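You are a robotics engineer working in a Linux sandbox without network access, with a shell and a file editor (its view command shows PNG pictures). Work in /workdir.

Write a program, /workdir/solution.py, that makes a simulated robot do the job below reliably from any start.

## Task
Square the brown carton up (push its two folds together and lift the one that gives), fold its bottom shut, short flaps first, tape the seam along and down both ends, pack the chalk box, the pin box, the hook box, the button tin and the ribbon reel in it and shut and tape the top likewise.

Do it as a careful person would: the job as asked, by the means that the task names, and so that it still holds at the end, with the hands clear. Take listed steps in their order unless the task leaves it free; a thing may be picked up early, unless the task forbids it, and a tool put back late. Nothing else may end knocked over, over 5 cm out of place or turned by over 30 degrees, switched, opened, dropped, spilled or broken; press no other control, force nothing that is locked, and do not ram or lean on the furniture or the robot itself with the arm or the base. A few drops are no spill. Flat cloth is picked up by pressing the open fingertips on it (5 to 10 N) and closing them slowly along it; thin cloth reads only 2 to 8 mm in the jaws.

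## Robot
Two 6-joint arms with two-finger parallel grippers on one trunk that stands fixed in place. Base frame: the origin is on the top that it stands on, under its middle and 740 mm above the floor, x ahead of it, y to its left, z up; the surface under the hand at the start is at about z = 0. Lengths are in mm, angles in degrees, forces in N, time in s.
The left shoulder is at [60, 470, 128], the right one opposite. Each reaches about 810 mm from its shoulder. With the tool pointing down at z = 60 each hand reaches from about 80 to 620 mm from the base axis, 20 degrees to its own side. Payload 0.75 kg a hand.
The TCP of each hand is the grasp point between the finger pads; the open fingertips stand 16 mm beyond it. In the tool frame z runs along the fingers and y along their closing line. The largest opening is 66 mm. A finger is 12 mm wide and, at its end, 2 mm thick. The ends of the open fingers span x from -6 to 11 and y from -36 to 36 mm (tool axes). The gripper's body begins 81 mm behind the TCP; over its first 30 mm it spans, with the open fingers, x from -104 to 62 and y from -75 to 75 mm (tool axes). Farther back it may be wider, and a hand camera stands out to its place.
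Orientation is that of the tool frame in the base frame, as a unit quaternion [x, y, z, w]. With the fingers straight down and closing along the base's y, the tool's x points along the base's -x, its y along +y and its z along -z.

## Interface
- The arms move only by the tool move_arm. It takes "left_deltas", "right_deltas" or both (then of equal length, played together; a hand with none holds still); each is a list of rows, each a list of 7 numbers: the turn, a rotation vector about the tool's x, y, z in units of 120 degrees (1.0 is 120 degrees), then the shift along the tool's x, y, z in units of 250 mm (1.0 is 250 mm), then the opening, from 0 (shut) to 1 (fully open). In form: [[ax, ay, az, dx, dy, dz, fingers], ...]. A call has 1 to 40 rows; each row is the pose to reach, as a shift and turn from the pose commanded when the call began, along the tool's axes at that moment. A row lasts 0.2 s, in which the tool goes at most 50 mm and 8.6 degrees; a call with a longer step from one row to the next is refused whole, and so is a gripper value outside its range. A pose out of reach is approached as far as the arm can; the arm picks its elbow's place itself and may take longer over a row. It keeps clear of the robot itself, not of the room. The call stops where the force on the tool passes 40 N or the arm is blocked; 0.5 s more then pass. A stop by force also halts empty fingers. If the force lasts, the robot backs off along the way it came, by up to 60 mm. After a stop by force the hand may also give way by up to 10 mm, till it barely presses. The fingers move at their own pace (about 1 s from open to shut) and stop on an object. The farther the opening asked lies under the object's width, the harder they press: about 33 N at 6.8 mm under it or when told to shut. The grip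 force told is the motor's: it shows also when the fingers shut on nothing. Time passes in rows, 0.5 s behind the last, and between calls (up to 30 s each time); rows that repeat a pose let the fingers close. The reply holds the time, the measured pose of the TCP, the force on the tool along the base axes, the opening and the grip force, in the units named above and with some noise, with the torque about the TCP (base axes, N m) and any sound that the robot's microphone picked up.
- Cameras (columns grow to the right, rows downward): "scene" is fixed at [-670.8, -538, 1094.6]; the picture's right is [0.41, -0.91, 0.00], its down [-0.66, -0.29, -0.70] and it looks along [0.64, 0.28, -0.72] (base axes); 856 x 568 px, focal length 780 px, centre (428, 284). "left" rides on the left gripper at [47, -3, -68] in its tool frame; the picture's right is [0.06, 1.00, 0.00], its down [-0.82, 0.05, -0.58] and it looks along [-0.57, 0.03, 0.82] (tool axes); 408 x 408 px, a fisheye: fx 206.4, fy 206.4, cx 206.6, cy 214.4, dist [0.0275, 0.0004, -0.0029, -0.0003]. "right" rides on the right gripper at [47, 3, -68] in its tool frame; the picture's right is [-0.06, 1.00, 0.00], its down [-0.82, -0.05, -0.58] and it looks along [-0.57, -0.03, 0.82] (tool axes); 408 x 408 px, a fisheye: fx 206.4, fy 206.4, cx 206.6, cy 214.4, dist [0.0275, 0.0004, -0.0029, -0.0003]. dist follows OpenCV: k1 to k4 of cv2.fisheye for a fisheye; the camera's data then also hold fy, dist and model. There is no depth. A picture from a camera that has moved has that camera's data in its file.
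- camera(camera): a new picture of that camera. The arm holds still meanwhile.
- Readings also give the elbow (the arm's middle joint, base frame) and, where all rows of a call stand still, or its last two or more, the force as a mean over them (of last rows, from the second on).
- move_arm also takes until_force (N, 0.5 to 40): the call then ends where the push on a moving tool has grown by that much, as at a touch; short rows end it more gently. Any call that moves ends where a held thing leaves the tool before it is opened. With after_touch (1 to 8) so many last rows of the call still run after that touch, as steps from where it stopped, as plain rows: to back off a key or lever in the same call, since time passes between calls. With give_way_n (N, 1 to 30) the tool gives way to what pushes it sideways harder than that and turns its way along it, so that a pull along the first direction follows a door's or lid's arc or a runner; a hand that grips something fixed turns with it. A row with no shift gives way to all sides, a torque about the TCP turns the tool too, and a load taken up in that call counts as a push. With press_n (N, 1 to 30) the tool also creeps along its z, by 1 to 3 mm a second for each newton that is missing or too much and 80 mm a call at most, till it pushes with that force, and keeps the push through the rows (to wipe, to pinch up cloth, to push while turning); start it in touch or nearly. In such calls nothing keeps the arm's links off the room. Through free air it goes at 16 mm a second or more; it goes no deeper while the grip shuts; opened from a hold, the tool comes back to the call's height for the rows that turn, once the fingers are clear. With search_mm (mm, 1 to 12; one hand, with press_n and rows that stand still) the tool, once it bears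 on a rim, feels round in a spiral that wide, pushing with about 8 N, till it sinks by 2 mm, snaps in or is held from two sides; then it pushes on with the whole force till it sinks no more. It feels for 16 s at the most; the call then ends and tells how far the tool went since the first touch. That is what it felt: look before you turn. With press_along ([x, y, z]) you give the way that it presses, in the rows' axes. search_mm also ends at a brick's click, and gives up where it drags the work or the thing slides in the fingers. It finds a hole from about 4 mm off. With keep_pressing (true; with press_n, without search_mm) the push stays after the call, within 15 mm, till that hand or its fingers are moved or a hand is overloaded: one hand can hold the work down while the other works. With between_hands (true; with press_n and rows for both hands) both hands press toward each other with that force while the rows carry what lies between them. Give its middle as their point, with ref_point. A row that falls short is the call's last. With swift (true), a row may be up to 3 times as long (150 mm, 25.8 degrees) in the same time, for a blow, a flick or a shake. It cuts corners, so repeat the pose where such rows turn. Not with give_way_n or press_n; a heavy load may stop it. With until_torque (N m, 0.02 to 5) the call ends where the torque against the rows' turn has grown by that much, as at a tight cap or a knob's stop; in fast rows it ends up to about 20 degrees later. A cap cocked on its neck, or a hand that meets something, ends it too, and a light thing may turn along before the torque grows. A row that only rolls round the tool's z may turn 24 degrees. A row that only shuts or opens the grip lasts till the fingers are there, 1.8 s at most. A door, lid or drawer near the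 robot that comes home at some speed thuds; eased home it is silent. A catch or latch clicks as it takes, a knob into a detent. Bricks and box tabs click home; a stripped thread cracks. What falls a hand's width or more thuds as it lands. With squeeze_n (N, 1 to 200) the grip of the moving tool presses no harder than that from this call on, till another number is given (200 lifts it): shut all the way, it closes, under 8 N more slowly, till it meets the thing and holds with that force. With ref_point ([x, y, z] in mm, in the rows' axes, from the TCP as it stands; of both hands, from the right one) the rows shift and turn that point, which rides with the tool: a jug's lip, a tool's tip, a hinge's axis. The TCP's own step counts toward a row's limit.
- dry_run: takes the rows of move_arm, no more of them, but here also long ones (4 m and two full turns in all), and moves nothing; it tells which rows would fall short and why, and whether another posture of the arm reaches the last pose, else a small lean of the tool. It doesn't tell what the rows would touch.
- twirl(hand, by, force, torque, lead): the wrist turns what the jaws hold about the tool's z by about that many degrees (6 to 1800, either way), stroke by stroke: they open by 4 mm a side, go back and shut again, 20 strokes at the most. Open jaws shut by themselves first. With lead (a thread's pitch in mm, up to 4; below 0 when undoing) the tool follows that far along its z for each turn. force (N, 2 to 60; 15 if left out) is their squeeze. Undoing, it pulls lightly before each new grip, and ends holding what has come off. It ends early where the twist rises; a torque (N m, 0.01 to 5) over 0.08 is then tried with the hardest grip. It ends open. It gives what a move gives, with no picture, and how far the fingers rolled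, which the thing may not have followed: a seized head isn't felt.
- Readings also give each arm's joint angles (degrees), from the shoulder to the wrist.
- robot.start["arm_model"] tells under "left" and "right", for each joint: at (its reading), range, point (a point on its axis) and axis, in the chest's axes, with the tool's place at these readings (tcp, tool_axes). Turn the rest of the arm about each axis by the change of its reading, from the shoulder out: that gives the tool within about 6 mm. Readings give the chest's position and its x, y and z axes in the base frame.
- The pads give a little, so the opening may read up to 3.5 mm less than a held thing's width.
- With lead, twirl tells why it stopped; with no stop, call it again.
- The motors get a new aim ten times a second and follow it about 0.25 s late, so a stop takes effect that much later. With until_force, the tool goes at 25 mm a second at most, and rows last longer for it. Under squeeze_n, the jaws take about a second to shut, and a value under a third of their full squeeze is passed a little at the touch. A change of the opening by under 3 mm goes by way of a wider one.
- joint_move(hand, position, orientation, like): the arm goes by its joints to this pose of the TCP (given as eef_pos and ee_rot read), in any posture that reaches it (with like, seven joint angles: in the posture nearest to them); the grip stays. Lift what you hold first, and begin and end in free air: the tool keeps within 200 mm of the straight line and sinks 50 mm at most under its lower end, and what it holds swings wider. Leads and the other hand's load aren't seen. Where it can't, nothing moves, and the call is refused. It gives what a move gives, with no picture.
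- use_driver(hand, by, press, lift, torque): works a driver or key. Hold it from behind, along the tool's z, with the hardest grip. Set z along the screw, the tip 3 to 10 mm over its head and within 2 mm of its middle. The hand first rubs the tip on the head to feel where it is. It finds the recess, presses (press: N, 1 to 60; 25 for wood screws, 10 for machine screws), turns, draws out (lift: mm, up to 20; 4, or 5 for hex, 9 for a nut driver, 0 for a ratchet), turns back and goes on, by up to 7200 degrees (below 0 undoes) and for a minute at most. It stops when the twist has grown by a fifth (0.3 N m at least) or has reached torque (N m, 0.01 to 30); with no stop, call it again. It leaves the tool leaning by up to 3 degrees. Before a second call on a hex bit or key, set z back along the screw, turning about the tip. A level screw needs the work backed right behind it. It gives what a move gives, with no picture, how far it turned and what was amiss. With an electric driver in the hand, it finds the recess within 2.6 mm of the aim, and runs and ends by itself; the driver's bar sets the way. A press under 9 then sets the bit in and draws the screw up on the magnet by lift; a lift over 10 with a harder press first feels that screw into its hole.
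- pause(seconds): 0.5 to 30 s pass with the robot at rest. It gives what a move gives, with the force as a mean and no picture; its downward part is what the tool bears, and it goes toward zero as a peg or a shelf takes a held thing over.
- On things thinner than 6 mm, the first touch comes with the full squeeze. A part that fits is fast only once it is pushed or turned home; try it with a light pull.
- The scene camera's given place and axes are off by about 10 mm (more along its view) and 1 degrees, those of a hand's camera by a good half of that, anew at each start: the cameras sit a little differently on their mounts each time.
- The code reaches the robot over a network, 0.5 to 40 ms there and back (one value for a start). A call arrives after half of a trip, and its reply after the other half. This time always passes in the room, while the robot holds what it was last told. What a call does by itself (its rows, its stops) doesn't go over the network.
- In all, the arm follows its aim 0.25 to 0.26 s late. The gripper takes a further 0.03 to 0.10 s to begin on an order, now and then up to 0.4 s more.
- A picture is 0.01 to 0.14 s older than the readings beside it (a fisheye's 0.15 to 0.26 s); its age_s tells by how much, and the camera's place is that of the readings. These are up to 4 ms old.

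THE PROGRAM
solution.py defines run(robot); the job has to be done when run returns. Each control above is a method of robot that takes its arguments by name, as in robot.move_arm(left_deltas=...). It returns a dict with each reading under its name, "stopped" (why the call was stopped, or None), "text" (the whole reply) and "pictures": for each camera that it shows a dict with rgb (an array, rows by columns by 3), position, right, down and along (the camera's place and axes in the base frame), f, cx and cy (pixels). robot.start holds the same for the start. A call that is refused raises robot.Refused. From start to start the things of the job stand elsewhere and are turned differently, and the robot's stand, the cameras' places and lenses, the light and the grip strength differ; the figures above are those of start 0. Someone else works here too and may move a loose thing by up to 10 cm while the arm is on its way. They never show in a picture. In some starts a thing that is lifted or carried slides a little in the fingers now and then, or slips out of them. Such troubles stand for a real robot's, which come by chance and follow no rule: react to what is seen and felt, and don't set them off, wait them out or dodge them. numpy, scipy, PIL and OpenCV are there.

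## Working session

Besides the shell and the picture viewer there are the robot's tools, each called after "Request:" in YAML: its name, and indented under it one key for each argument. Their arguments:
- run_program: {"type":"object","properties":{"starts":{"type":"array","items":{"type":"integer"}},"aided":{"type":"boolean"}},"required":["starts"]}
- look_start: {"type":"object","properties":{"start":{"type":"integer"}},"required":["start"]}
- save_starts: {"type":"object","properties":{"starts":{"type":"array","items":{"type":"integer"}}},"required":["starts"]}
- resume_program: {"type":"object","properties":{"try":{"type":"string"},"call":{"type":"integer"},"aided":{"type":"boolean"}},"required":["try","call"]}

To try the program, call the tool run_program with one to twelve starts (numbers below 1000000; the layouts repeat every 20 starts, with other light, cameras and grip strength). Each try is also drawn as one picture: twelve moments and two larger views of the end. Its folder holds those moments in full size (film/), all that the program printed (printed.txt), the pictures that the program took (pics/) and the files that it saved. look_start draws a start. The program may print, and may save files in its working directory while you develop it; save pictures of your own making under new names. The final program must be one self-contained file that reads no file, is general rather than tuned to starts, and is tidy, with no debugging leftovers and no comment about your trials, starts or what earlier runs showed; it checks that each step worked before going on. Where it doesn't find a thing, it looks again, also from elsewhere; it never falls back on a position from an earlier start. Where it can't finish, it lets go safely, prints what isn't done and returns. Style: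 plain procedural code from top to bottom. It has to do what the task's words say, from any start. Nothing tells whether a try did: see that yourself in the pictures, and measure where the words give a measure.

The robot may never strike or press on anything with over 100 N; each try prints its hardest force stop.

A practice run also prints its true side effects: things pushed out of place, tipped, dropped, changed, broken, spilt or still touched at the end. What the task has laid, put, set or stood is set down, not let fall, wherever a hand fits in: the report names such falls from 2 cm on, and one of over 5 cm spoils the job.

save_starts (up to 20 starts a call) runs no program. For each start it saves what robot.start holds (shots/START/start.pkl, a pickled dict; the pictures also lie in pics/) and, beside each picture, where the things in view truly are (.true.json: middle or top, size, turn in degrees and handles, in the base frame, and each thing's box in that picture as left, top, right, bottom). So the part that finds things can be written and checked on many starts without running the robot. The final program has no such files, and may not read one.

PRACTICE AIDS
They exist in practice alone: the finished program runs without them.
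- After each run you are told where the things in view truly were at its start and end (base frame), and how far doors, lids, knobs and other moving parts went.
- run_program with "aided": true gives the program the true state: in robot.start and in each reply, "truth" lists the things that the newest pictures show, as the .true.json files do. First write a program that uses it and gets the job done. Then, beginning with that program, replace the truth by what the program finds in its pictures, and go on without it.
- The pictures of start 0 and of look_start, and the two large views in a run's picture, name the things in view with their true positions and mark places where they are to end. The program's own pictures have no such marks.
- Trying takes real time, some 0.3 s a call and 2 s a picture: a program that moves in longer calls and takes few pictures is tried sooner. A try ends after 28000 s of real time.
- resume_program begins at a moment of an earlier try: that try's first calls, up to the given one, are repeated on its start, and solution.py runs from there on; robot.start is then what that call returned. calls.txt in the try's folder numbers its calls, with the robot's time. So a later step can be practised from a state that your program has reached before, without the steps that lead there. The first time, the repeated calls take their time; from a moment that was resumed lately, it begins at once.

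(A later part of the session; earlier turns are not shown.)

```bash
cd /workdir; cat src/p2.py
```

```text
# ---------------------------------------------------------------- finding a shape in pictures

View = namedtuple('View', 'p R hand focal centre dist hsv shades hidden')
Paint = namedtuple('Paint', 'hue spread saturation pale', defaults=[False])
Fit = namedtuple('Fit', 'pose values match')


def view_of(shot, hand):
    """A hand camera's picture, white-balanced on its grey parts. The black robot hides what is behind it."""
    rgb = cv2.GaussianBlur(shot['rgb'].astype(np.float32), (0, 0), 0.7)
    top = rgb.max(axis=2)
    grey = rgb[(rgb.min(axis=2) > 0.78 * top) & (top > 70) & (top < 252)]
    white = np.median(grey, axis=0) if len(grey) > 500 else np.full(3, 150, np.float32)
    rgb *= 1 + (white.mean() / white - 1) * np.clip((258 - top[..., None]) / 20, 0, 1)
    light = rgb.mean(axis=2, keepdims=True)
    hsv = cv2.cvtColor(rgb, cv2.COLOR_RGB2HSV)
    black = (top < 75) & (np.ptp(rgb, axis=2) < 9 + 0.2 * top)
    return View(*camera_pose(shot), hand, np.array([shot['f'], shot['fy']]), np.array([shot['cx'], shot['cy']]), shot['dist'], hsv,
                np.dstack([(rgb - light) / (light + 25), 0.6 * np.log(light + 25)]),
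                cv2.morphologyEx(black.astype(np.float32), cv2.MORPH_OPEN, np.ones((5, 5))))


def corrected(view, error):
    """The camera where it truly stands, given the errors of its arm."""
    mount = rig.mount[view.hand]
    R = view.R @ mount.R.T
    tool = bent(view.hand, Pose(view.p - R @ mount.p, R), error[:6])
    return view._replace(p=local(tool, *(mount.p + error[9:])), R=tool.R @ turn_by(error[6:9]) @ mount.R)


def fisheye(view, angle):
    return angle * np.polyval([*view.dist[::-1], 1], angle ** 2)


def project(view, points):
    ray = (points - view.p) @ view.R
    aside = np.hypot(ray[..., 0], ray[..., 1]) + 1e-9
    return view.centre + view.focal * ray[..., :2] * (fisheye(view, np.arctan2(aside, ray[..., 2])) / aside)[..., None]


def improved(misfit, change, doubt, weight, blur):
    """One robust least-squares step for unknowns that are each doubted by so much. Also returns the misfit that remains."""
    gaps = misfit(change)
    slopes = np.array([(misfit(change + nudged) - gaps) * 100 for nudged in np.diag(doubt / 100)]).T
    step = np.zeros(len(doubt))
    for _ in range(6):
        trust = weight / (1 + ((gaps + slopes @ step) / blur) ** 2) ** 2 / max(1, blur / 2) ** 2
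        step = -np.linalg.solve(slopes.T * trust @ slopes + np.eye(len(doubt)), slopes.T * trust @ gaps + change / doubt)
    return change + step * doubt, gaps + slopes @ step


def sample(image, pixels, outside=0.):
    flat = pixels.reshape(-1, pixels.shape[-2], 2).astype(np.float32)
    parts = [cv2.remap(image, flat[first:first + 30000], None, cv2.INTER_LINEAR, borderValue=outside)
             for first in range(0, len(flat), 30000)]
    return np.concatenate(parts).reshape(pixels.shape[:-1] + image.shape[2:])


def painted(view, paint):
    """1 where a picture has that colour, 0 where it has another and 0.5 where it is hidden."""
    hue, saturation = view.hsv[..., 0], view.hsv[..., 1]
    share = (np.clip((paint.spread - np.abs(wrapped(hue - paint.hue))) / 4 + 0.5, 0, 1)
             * np.clip(3 * saturation / paint.saturation - 2, 0, 1))
    if paint.pale:
        share = np.maximum(share, np.clip(3 - saturation / 0.06, 0, 1))
    return np.where(view.hidden > 0, 0.5, share).astype(np.float32)


def rim_points(faces):
    """Points along the sides of convex faces, and the step from each to the next."""
    points, steps = [], []
    for face in faces:
        count = 40 // len(face)
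        sides = np.roll(face, -1, axis=0) - face
        points.append((face + sides * (np.arange(count)[:, None, None] + 0.5) / count).reshape(-1, 3))
        steps.append(np.tile(sides / count, (count, 1)))
    return np.vstack(points), np.vstack(steps)


def first_hit(faces, eye, points):
    """How far towards each point a line of sight meets the nearest face: 1 at the point, infinite for none."""
    nearest = np.full(len(points), np.inf)
    for face in faces:
        normal = np.cross(face[1] - face[0], face[2] - face[1])
        share = (face[0] - eye) @ normal / ((points - eye) @ normal + 1e-9)
        inward = np.cross(normal, np.roll(face, -1, axis=0) - face)
        inside = ((eye + share[:, None] * (points - eye)) @ inward.T >= (face * inward).sum(axis=1)).all(axis=1)
        nearest = np.where(inside & (share > 0), np.minimum(nearest, share), nearest)
    return nearest


def rims_from(eye, faces):
    """The rim points; across each a unit vector, outwards on the silhouette; which are visible, and which on the silhouette."""
    points, steps = rim_points(faces)
    across = np.cross(steps, points - eye)
    across /= np.linalg.norm(across, axis=1, keepdims=True) + 1e-9
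    distance = np.linalg.norm(points - eye, axis=1)
    visible = first_hit(faces, eye, points) > 1 - 4 / distance
    ahead, behind = (np.isfinite(first_hit(faces, eye, points + across * side * distance[:, None] / 150)) for side in (1, -1))
    return points, np.where(ahead[:, None], -across, across), visible, visible & (ahead != behind)


def posed(pose, faces):
    return [pose.p + np.asarray(face, float) @ pose.R.T for face in faces]


def search(views, faces, paint, near, reach, swivel, step=10):
    """Tries level shifts and turns of a pose for that colour inside the shape's silhouette and another outside."""
    offsets = np.arange(-reach, reach + 1, step)
    shifts = np.array([[x, y, 0.] for x in offsets for y in offsets])
    probes = []
    for view in views:
        points, outwards, _, silhouette = rims_from(view.p, posed(near, faces))
        points, outwards = points[silhouette], outwards[silhouette]
        inner = np.vstack([points - outwards * step * 0.8, (points + points.mean(axis=0)) / 2])
        probes.append((view, cv2.GaussianBlur(painted(view, paint), (0, 0), 2), inner - near.p, points + outwards * step - near.p))
    best = (-np.inf, near)
    for angle in np.arange(-swivel, swivel + 1, 6):
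        R = turn(Z, angle)
        score = np.mean([sign * sample(mask, project(view, near.p + shifts[:, None] + part @ R.T), 0.5).mean(axis=1)
                         for view, mask, inner, outer in probes for sign, part in ((2, inner), (-2, outer))], axis=0)
        if score.max() > best[0]:
            best = (score.max(), Pose(near.p + shifts[score.argmax()], R @ near.R))
    return best[1]


def edges_near(view, mask, faces, blur):
    """For each rim point: the pixel of the likeliest edge across it, that direction, the edge's strength, and its weight."""
    points, across, visible, silhouette = rims_from(view.p, faces)
    pixels = project(view, points)
    along = project(view, points + rim_points(faces)[1] * 0.1) - pixels
    spacing = np.linalg.norm(along, axis=1, keepdims=True) + 1e-9
    normal = along[:, ::-1] * [1, -1] / spacing
    normal *= np.sign(((project(view, points + across) - pixels) * normal).sum(axis=1, keepdims=True))
    offsets = np.arange(-2.5 * blur - 3, 2.5 * blur + 3.1, 0.5)
    lines = pixels[:, None] + normal[:, None] * offsets[:, None]
    shades, colour = sample(view.shades, lines), sample(mask, lines)
    strength = np.linalg.norm(shades[:, 8:-4] - shades[:, 4:-8], axis=2)
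    strength = strength / (strength + 0.1)
    strength[silhouette] *= np.clip(0.4 + 0.8 * (colour[:, :-12] - colour[:, 12:]), 0.1, 1.2)[silhouette]
    hidden = cv2.dilate(sample(view.hidden, lines, 1.), np.ones((1, 13)))[:, 6:-6]
    score = strength * (hidden < 0.3) * np.exp(-0.5 * (offsets[6:-6] / blur) ** 2)
    peak = (strength >= cv2.dilate(strength, np.ones((1, 5)))) * score
    best = peak.argmax(axis=1)
    weight = (silhouette if blur > 5 else visible) * (hidden[:, hidden.shape[1] // 2] < 0.3) * np.minimum(1, 2 * spacing[:, 0])
    rows = np.arange(len(points))
    return lines[rows, best + 6], normal, peak[rows, best], weight


def refine(views, shape, paint, near, values=(), doubt=(), blurs=(9, 6, 4, 3, 2, 1.5, 1.5)):
    """Lays a shape's rims on the pictures' edges by its level pose and its own values. The match is the share that fits."""
    def state(change):
        return Pose(near.p + level(change), turn(Z, change[2]) @ near.R), np.add(values, change[3:])

    def faces(change):
        pose, own = state(change)
        return posed(pose, shape(*own))

    def misfit(change):
        points = rim_points(faces(change))[0]
        return ((np.concatenate([project(view, points) for view in views]) - targets) * normals).sum(axis=1)

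    masks = [painted(view, paint) for view in views]
    change = np.zeros(3 + len(values))
    for blur in blurs:
        found = [edges_near(view, mask, faces(change), blur) for view, mask in zip(views, masks)]
        targets, normals, strength, weight = map(np.concatenate, zip(*found))
        change, gaps = improved(misfit, change, np.array([40., 40., 20., *doubt]), weight * strength, blur)
    return Fit(*state(change), weight @ ((strength > 0.2) & (np.abs(gaps) < 1.5)) / (weight.sum() + 5))


def colour_patch(views, paint, near, reach):
    """The middle of the best lone patch of a colour, about as big as a fist, on the level of a point."""
    offsets = np.arange(-reach - 80, reach + 81, 4.)
    grid = near + X * offsets[:, None, None] + Y * offsets[None, :, None]
    shares = np.array([sample(painted(view, paint), project(view, grid), 0.5) for view in views])
    share = (shares * (shares != 0.5)).sum(axis=0) / ((shares != 0.5).sum(axis=0) + 0.2)
    score = (cv2.GaussianBlur(share, (0, 0), 4) - 1.5 * cv2.GaussianBlur(share, (0, 0), 10))[20:-20, 20:-20]
    return grid[20:-20, 20:-20][np.unravel_index(score.argmax(), score.shape)]


# ---------------------------------------------------------------- measuring the arms' errors

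# joint angles from which the hand cameras see the bench and the room, with the wrists turned every way
SURVEY = [(5, 5, 60, 35, 110, 20), (20, -10, 75, 25, 100, 45), (30, -15, 90, 40, 70, 60), (40, 10, 60, 0, 118, 140),
          (45, 15, 50, 20, 118, 70), (50, -10, 80, 0, 90, 0), (55, -10, 90, -40, 65, -30), (55, -5, 70, -30, 100, -70),
          (60, 10, 60, 10, 112, -40), (35, 5, 55, -20, 115, -40)]
ARM_DOUBT = np.array([0.7, 0.5, 0.5, 2.3, 1.8, 2., 0.5, 0.5, 0.5, 4., 4., 7.])


def look(hand):
    return corrected(view_of(rig.robot.camera(camera=hand)['pictures'][hand], hand), rig.error[hand])


def landmarks(view):
    """The picture's distinctive spots: their directions in the camera's axes and their descriptions."""
    grey = np.clip((view.shades[..., 3] - 1.95) * 175, 0, 255).astype(np.uint8)
    clear = (cv2.dilate(view.hidden, np.ones((7, 7))) == 0).astype(np.uint8)
    spots, marks = cv2.SIFT_create(700, contrastThreshold=0.02, enable_precise_upscale=True).detectAndCompute(grey, clear)
    flat = (np.array([spot.pt for spot in spots]) - view.centre) / view.focal
    radius, angles = np.linalg.norm(flat, axis=1) + 1e-9, np.linspace(0, 1.6, 400)
    angle = np.interp(radius, fisheye(view, angles), angles)
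    return np.column_stack([flat * (np.sin(angle) / radius)[:, None], np.cos(angle)]), np.sqrt(marks / marks.sum(axis=1, keepdims=True))


def shared_landmarks(views):
    """For each spot that shows in two pictures: the numbers of the pictures, and its direction in each."""
    found = [landmarks(view) for view in views]
    pairs, directions = [], []
    for i, j in combinations(range(len(views)), 2):
        (rays, marks), (other_rays, other_marks) = found[i], found[j]
        one, other, baseline = rays @ views[i].R.T, other_rays @ views[j].R.T, unit(views[j].p - views[i].p)
        plane = np.cross(baseline, one)
        may_meet = ((np.abs(plane @ other.T) < 0.2 * np.linalg.norm(plane, axis=1, keepdims=True))
                    & ((one @ baseline)[:, None] > other @ baseline - 0.2) & (one @ other.T > 0))
        unlike = np.sqrt(np.abs(2 - 2 * may_meet * (marks @ other_marks.T)))
        best, (least, second) = unlike.argmin(axis=1), np.partition(unlike, 1, axis=1)[:, :2].T
        sure = (least < np.minimum(0.75 * second, 0.45)) & (unlike.argmin(axis=0)[best] == np.arange(len(best)))
        pairs += [(i, j)] * sure.sum()
        directions += zip(rays[sure], other_rays[best[sure]])
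    return np.array(pairs), np.array(directions)


def arm_errors(views):
    """The errors under which the lines of sight to shared spots meet, and how many of them then do."""
    pairs, directions = shared_landmarks(views)

    def misfit(change):
        cameras = [corrected(view, change[:12] if view.hand == LEFT else change[12:]) for view in views]
        places, axes = np.array([camera.p for camera in cameras])[pairs], np.array([camera.R for camera in cameras])[pairs]
        rays = np.einsum('nvij,nvj->nvi', axes, directions)
        planes = np.cross((places[:, 1] - places[:, 0])[:, None], rays)
        return views[0].focal[0] * (planes[:, 0] * rays[:, 1]).sum(axis=1) / np.linalg.norm(planes, axis=(1, 2))

    change = np.zeros(24)
    for blur in (20, 12, 8, 5, 3, 2, 1.5, 1, 0.7, 0.7):
        change, gaps = improved(misfit, change, np.tile(ARM_DOUBT, 2), 0.6, blur)
    return {LEFT: change[:12], RIGHT: change[12:]}, np.abs(gaps) < 1


def calibrate():
    """Finds the errors of the joints and camera mounts from a look round."""
    nudge(RIGHT, Z * (345 - rig.aim[RIGHT].p[2]))
    views = []
    for change in (0, [-4, 0, 0, 5, -8, -15]):
        for q in SURVEY:
            swing(**{hand: pose_for(hand, np.add(q, change)) for hand in SHOULDER}, hold=2)
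            views += [look(hand) for hand in SHOULDER]
        errors, met = arm_errors(views)
        if met.sum() > 1000 and met.mean() > 0.5:
            rig.error = errors
            rig.aim = {hand: bent(hand, pose, errors[hand][:6]) for hand, pose in rig.aim.items()}
            return
    raise Trouble('the pictures do not tell where the hands truly are')


# ---------------------------------------------------------------- the things

HALF_LENGTH, HALF_WIDTH, FLAP = 114., 79., 75.  # the carton from outside
BOTTOM_UP, UPRIGHT = 121., 48.  # height of the walls' middle
SHORT_CREASE, LONG_CREASE, LID = 41.5, 45.5, 49.  # above the walls' middle
BOARD = np.array([135., 100., 12.])  # half length, half width, height
GUN_HEIGHT = 29.
GUN_GRIP = 50.  # ahead of the handle's middle; a drooping gun then comes to rest with its handle under the hand's bracket
HUB, ROLLER = np.array([131., 26.5, 0.]), np.array([236., -34., GUN_HEIGHT])  # from the middle of the gun's handle
BROWN, RED, GUN_COLOURS = Paint(33, 14, 0.2), Paint(0, 15, 0.25), Paint(18, 30, 0.6)
Item = namedtuple('Item', 'length width height round paint')
ITEMS = {'chalk box': Item(62., 55., 28., False, Paint(52, 10, 0.2)), 'button tin': Item(56., 56., 28., True, RED),
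         'hook box': Item(60., 45., 25., False, Paint(145, 30, 0.15)), 'ribbon reel': Item(56., 56., 28., True, Paint(322, 17, 0.2, pale=True)),
         'pin box': Item(66., 42., 22., False, Paint(215, 25, 0.2))}


def oblong(first, last, half_width, *heights):
    return [np.array([[first, -half_width, z], [last, -half_width, z], [last, half_width, z], [first, half_width, z]]) for z in heights]


def disc(centre, radius, *heights):
    return [np.array([[centre[0] + radius * cos(angle), centre[1] + radius * sin(angle), z] for angle in range(0, 360, 18)])
            for z in heights]


def board_shape():
    return oblong(-BOARD[0], BOARD[0], BOARD[1], 0, BOARD[2])


def item_shape(size):
    if size.round:
        return disc(Z, size.width / 2, 0, size.height)
    return oblong(-size.length / 2, size.length / 2, size.width / 2, 0, size.height)


def gun_shape(neck=70):
    """The red hub and handle, then the roll of tape."""
    return disc(HUB, 37.3, 54.3) + oblong(-60, neck, 11, 20, 38) + disc(HUB, 53.5, 4, 54)


def sleeve_shape(angle):
    """The carton lying on a long wall, its short walls at an angle to it."""
    lean = 150 * np.array([cos(angle), 0, sin(angle)]) + Z * 4
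    ends = np.array([[-112., 0, 2], [112., 0, 2]])
    ring = [ends[0], ends[1], ends[1] + lean, ends[0] + lean, ends[0]]
    return [np.array([one - Y * 119, other - Y * 119, other + Y * 119, one + Y * 119]) for one, other in zip(ring, ring[1:])]


def carton_shape(middle, shear, left, right, far, near):
    """The standing carton with its upper flaps at these angles: 0 is upright and 90 shut."""
    across = np.array([sin(shear), cos(shear), 0])
    faces = []
    for out, along, crease, angle in ((across * 78, X * 113, LONG_CREASE, left), (-across * 78, X * 113, LONG_CREASE, right),
                                      (X * 113, across * 78, SHORT_CREASE, far), (-X * 113, across * 78, SHORT_CREASE, near)):
        top, inwards = out + Z * (middle + crease + 1), -unit(out - unit(along) * (out @ unit(along)))
        faces.append(np.array([out - along, out + along, top + along, top - along]))
        tip, along = top + (FLAP + 1) * (Z * cos(angle) + inwards * sin(angle)), along - unit(along) * 4
        faces.append(np.array([top - along, top + along, tip + along, tip - along]))
    return faces


def fit_board(views, near, reach, swivel):
    return refine(views, board_shape, BROWN, search(views, board_shape(), BROWN, near, reach, swivel))


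def fit_item(views, name, near, reach):
    """Finds it by its colour, which its sides may lack in the shade."""
    size = ITEMS[name]
    shape, colour = item_shape(size), size.paint._replace(pale=False)
    starts = [Pose(colour_patch(views, colour, near.p + Z * size.height, reach) - Z * size.height, near.R)]
    if not size.round:
        found = [search(views, faces, colour, starts[0], 16, 90, 4) for faces in (shape, shape[1:])]
        starts = [Pose(pose.p, turn(Z, angle) @ pose.R) for pose in found for angle in (0, 90)]
    return max((refine(views, lambda: shape, size.paint, pose, blurs=(5, 4, 3, 2, 1.5, 1.5)) for pose in starts), key=lambda fit: fit.match)


def fit_sleeve(views, near, reach, swivel, angles):
    return max((refine(views, sleeve_shape, BROWN, search(views, sleeve_shape(angle), BROWN, near, reach, swivel), [angle], [angle / 8])
                for angle in angles), key=lambda fit: fit.match)


def fit_carton(views, near, reach, swivel, middle, flaps):
    def shape(*values):
        return carton_shape(middle, *values)

    return max((refine(views, shape, BROWN, search(views, shape(shear, *flaps), BROWN, near, reach, swivel), [shear, *flaps], [4, 10, 10, 10, 10])
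                for shear in ((0, -12, 12) if flaps[2] < 45 else (0,))), key=lambda fit: fit.match)


def fit_gun(views, near, reach, swivel):
    pose = search(views, gun_shape()[:3], RED, near, reach, swivel)
    return refine(views, gun_shape, RED, search(views, gun_shape()[:3], RED, pose, 12, 6, 4), blurs=(4, 3, 3, 2, 2, 1.5, 1.5))


def gun_grasp(gun):
    ahead = gun.R[:, 0]
    return Pose(local(gun, GUN_GRIP, 0, GUN_HEIGHT), slanted(ahead, 39, ahead))


def fit_grip(view, tool):
    """The held gun's pose in the tool's frame. It may have drooped round the fingertips, or slid between them."""
    lying = placed(0, 0, 0)
    grasp = gun_grasp(lying)

    def drooped(angle, rise):
        return Pose(grasp.p + Z * rise - turn(Y, angle) @ grasp.p, turn(Y, angle))

    view = view._replace(**chained(grasp, inverse(tool), view)._asdict())
    best = max((refine([view], lambda *own: posed(drooped(*own), gun_shape(100)), GUN_COLOURS, lying, [angle, 0], [8, 4],
                       (20, 14, 9, 6, 4, 3, 2, 2)) for angle in (0, 7, 14)), key=lambda fit: fit.match)
    return best._replace(pose=chained(inverse(grasp), best.pose, drooped(*best.values)))


# ---------------------------------------------------------------- looking

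def viewpoint(hand, target, distance, slant, aside=0, camera_side=None):
    """A tool pose that looks at a point, slanted away from the shoulder as near to the wish as the arm allows, and from aside."""
    back = unit(level(SHOULDER[hand] - target))
    ahead = np.cross(Z, back) * MIRROR[hand]
    poses = []
    for change in sorted(range(-40, 41, 5), key=abs):
        R = pointing(-Z - back * tan(slant + change) - ahead * tan(aside), back if camera_side is None else camera_side)
        poses.append(Pose(target - R[:, 2] * distance, R))
    return max(poses, key=lambda pose: min(joint_room(hand, pose), 9))


def look_from(**poses):
    for hand in poses:
        rig.opening[hand] = FULL_OPENING
    swing(**poses, hold=2)
    return [look(hand) for hand in poses]


def see(name, take, fit, near, sure=True):
    """Fits a thing to pictures taken of its likely place. Where it isn't there, it searches widely and looks from elsewhere."""
    for aside in (0, 10, -8, 16, 4):
        views = take(near, aside)
        found = fit(views, near, 40, 18) if sure else None
        if not sure or found.match < 0.65:
            wide = fit(views, near, 150, 60 if sure else 90)
            found = wide if not sure or wide.match > found.match + 0.1 else found
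        if found.match > 0.5 and apart(found.pose, near)[0] < 70:
            return found, views
        if found.match > 0.4:
            near, sure = found.pose, True
    raise Trouble(f'the {name} is not to be seen')


def look_down_on(place, aside, distance=300):
    """Two pictures by the left hand, as a shiny top may glare in one."""
    return (look_from(left=viewpoint(LEFT, place.p, distance, -10, aside))
            + look_from(left=viewpoint(LEFT, place.p, distance, 10, aside + 15, X + Y)))


def on_board(board, point):
    return (np.abs((point - board.p) @ board.R)[:2] < BOARD[:2]).all()


def item_fitter(name, board):
    def fit(views, place, reach, swivel=0):
        item = fit_item(views, name, Pose(level(place.p) + Z * BOARD[2], place.R), reach)
        return item if on_board(board, item.pose.p) else fit_item(views, name, shifted(item.pose, -Z * BOARD[2]), 20)
    return fit


def see_item(name, near, board):
    return see(name, lambda place, aside: look_down_on(place, aside, 220), item_fitter(name, board), near)[0].pose


def see_goods(near, names, sure=True):
    """The board, and the named items on or beside it."""
    found, views = see('board', look_down_on, fit_board, near, sure)
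    board, items = alike(found.pose, near), {}
    for name in names:
        found = item_fitter(name, board)(views, board, 240)
        items[name] = found.pose if found.match > 0.5 else see_item(name, found.pose if found.match > 0.3 else board, board)
    return board, items


def see_sleeve(near, angles, sure=True):
    """The lying carton, and the angle to which it is open."""
    def take(place, aside):
        spot = local(place, 60, 0, 70 * sin(angles[0]))
        return look_from(right=viewpoint(RIGHT, spot, 310, 0, aside, -X))

    found, _ = see('carton', take, lambda *where: fit_sleeve(*where, angles), near, sure)
    return found.pose, found.values[0]


def see_carton(near, middle, flaps, hands=(LEFT, RIGHT)):
    """The standing carton, and the angles of its left, right, far and near flap."""
    def take(place, aside):
        return look_from(**{hand: viewpoint(hand, local(place, z=middle + 40), 280, 30, aside + 10) for hand in hands})

    found, _ = see('carton', take, lambda *where: fit_carton(*where, middle, flaps), near)
    return found.pose, found.values[1:]


def see_gun(near, sure=True):
    def take(place, aside):
        return look_from(right=viewpoint(RIGHT, local(place, 100), 270, 0, aside))

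    return see('tape gun', take, fit_gun, near, sure)[0].pose


def see_grip(known=None):
    """The held gun's pose in the tool's frame."""
    for _ in range(3):
        found = fit_grip(look(RIGHT), pose_of(RIGHT))
        if found.match > 0.55:
            return found.pose
        if known and width_of(RIGHT) > 15:
            return known
        nudge(RIGHT, Z * 15, hold=2)
    raise Trouble('the tape gun is not in the hand')


def lies_in(box, name):
    """Whether an item's colour shows inside the carton."""
    view, = look_from(left=Pose(local(box, 0, 10, 215), slanted(-box.R[:, 1], 8, box.R[:, 1])))
    grid = box.p + np.array([[x, y, 55] for x in range(-104, 105, 4) for y in range(-72, 73, 4)]) @ box.R.T
    return (sample(painted(view, ITEMS[name].paint._replace(pale=False)), project(view, grid)) > 0.7).sum() > 15


def end_views(box, middle):
    """The far end as the left hand sees it, and the near end as the right one does."""
    far = Pose(local(box, 185, 95, middle + 90), slanted(-Y, 10, unit(Y + 0.5 * X)))
    near = Pose(local(box, -225, -85, middle + 90), slanted(Y, 10, -unit(Y + 0.5 * X)))
    swing(left=shifted(far, Z * 90 - X * 40 + Y * 40), right=shifted(near, Z * 90 + X * 60 - Y * 50))
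    views = look_from(left=far, right=near)
    swing(left=shifted(far, Z * 90 - X * 40 + Y * 40), right=shifted(near, Z * 90 + X * 60 - Y * 50))
    return views
```

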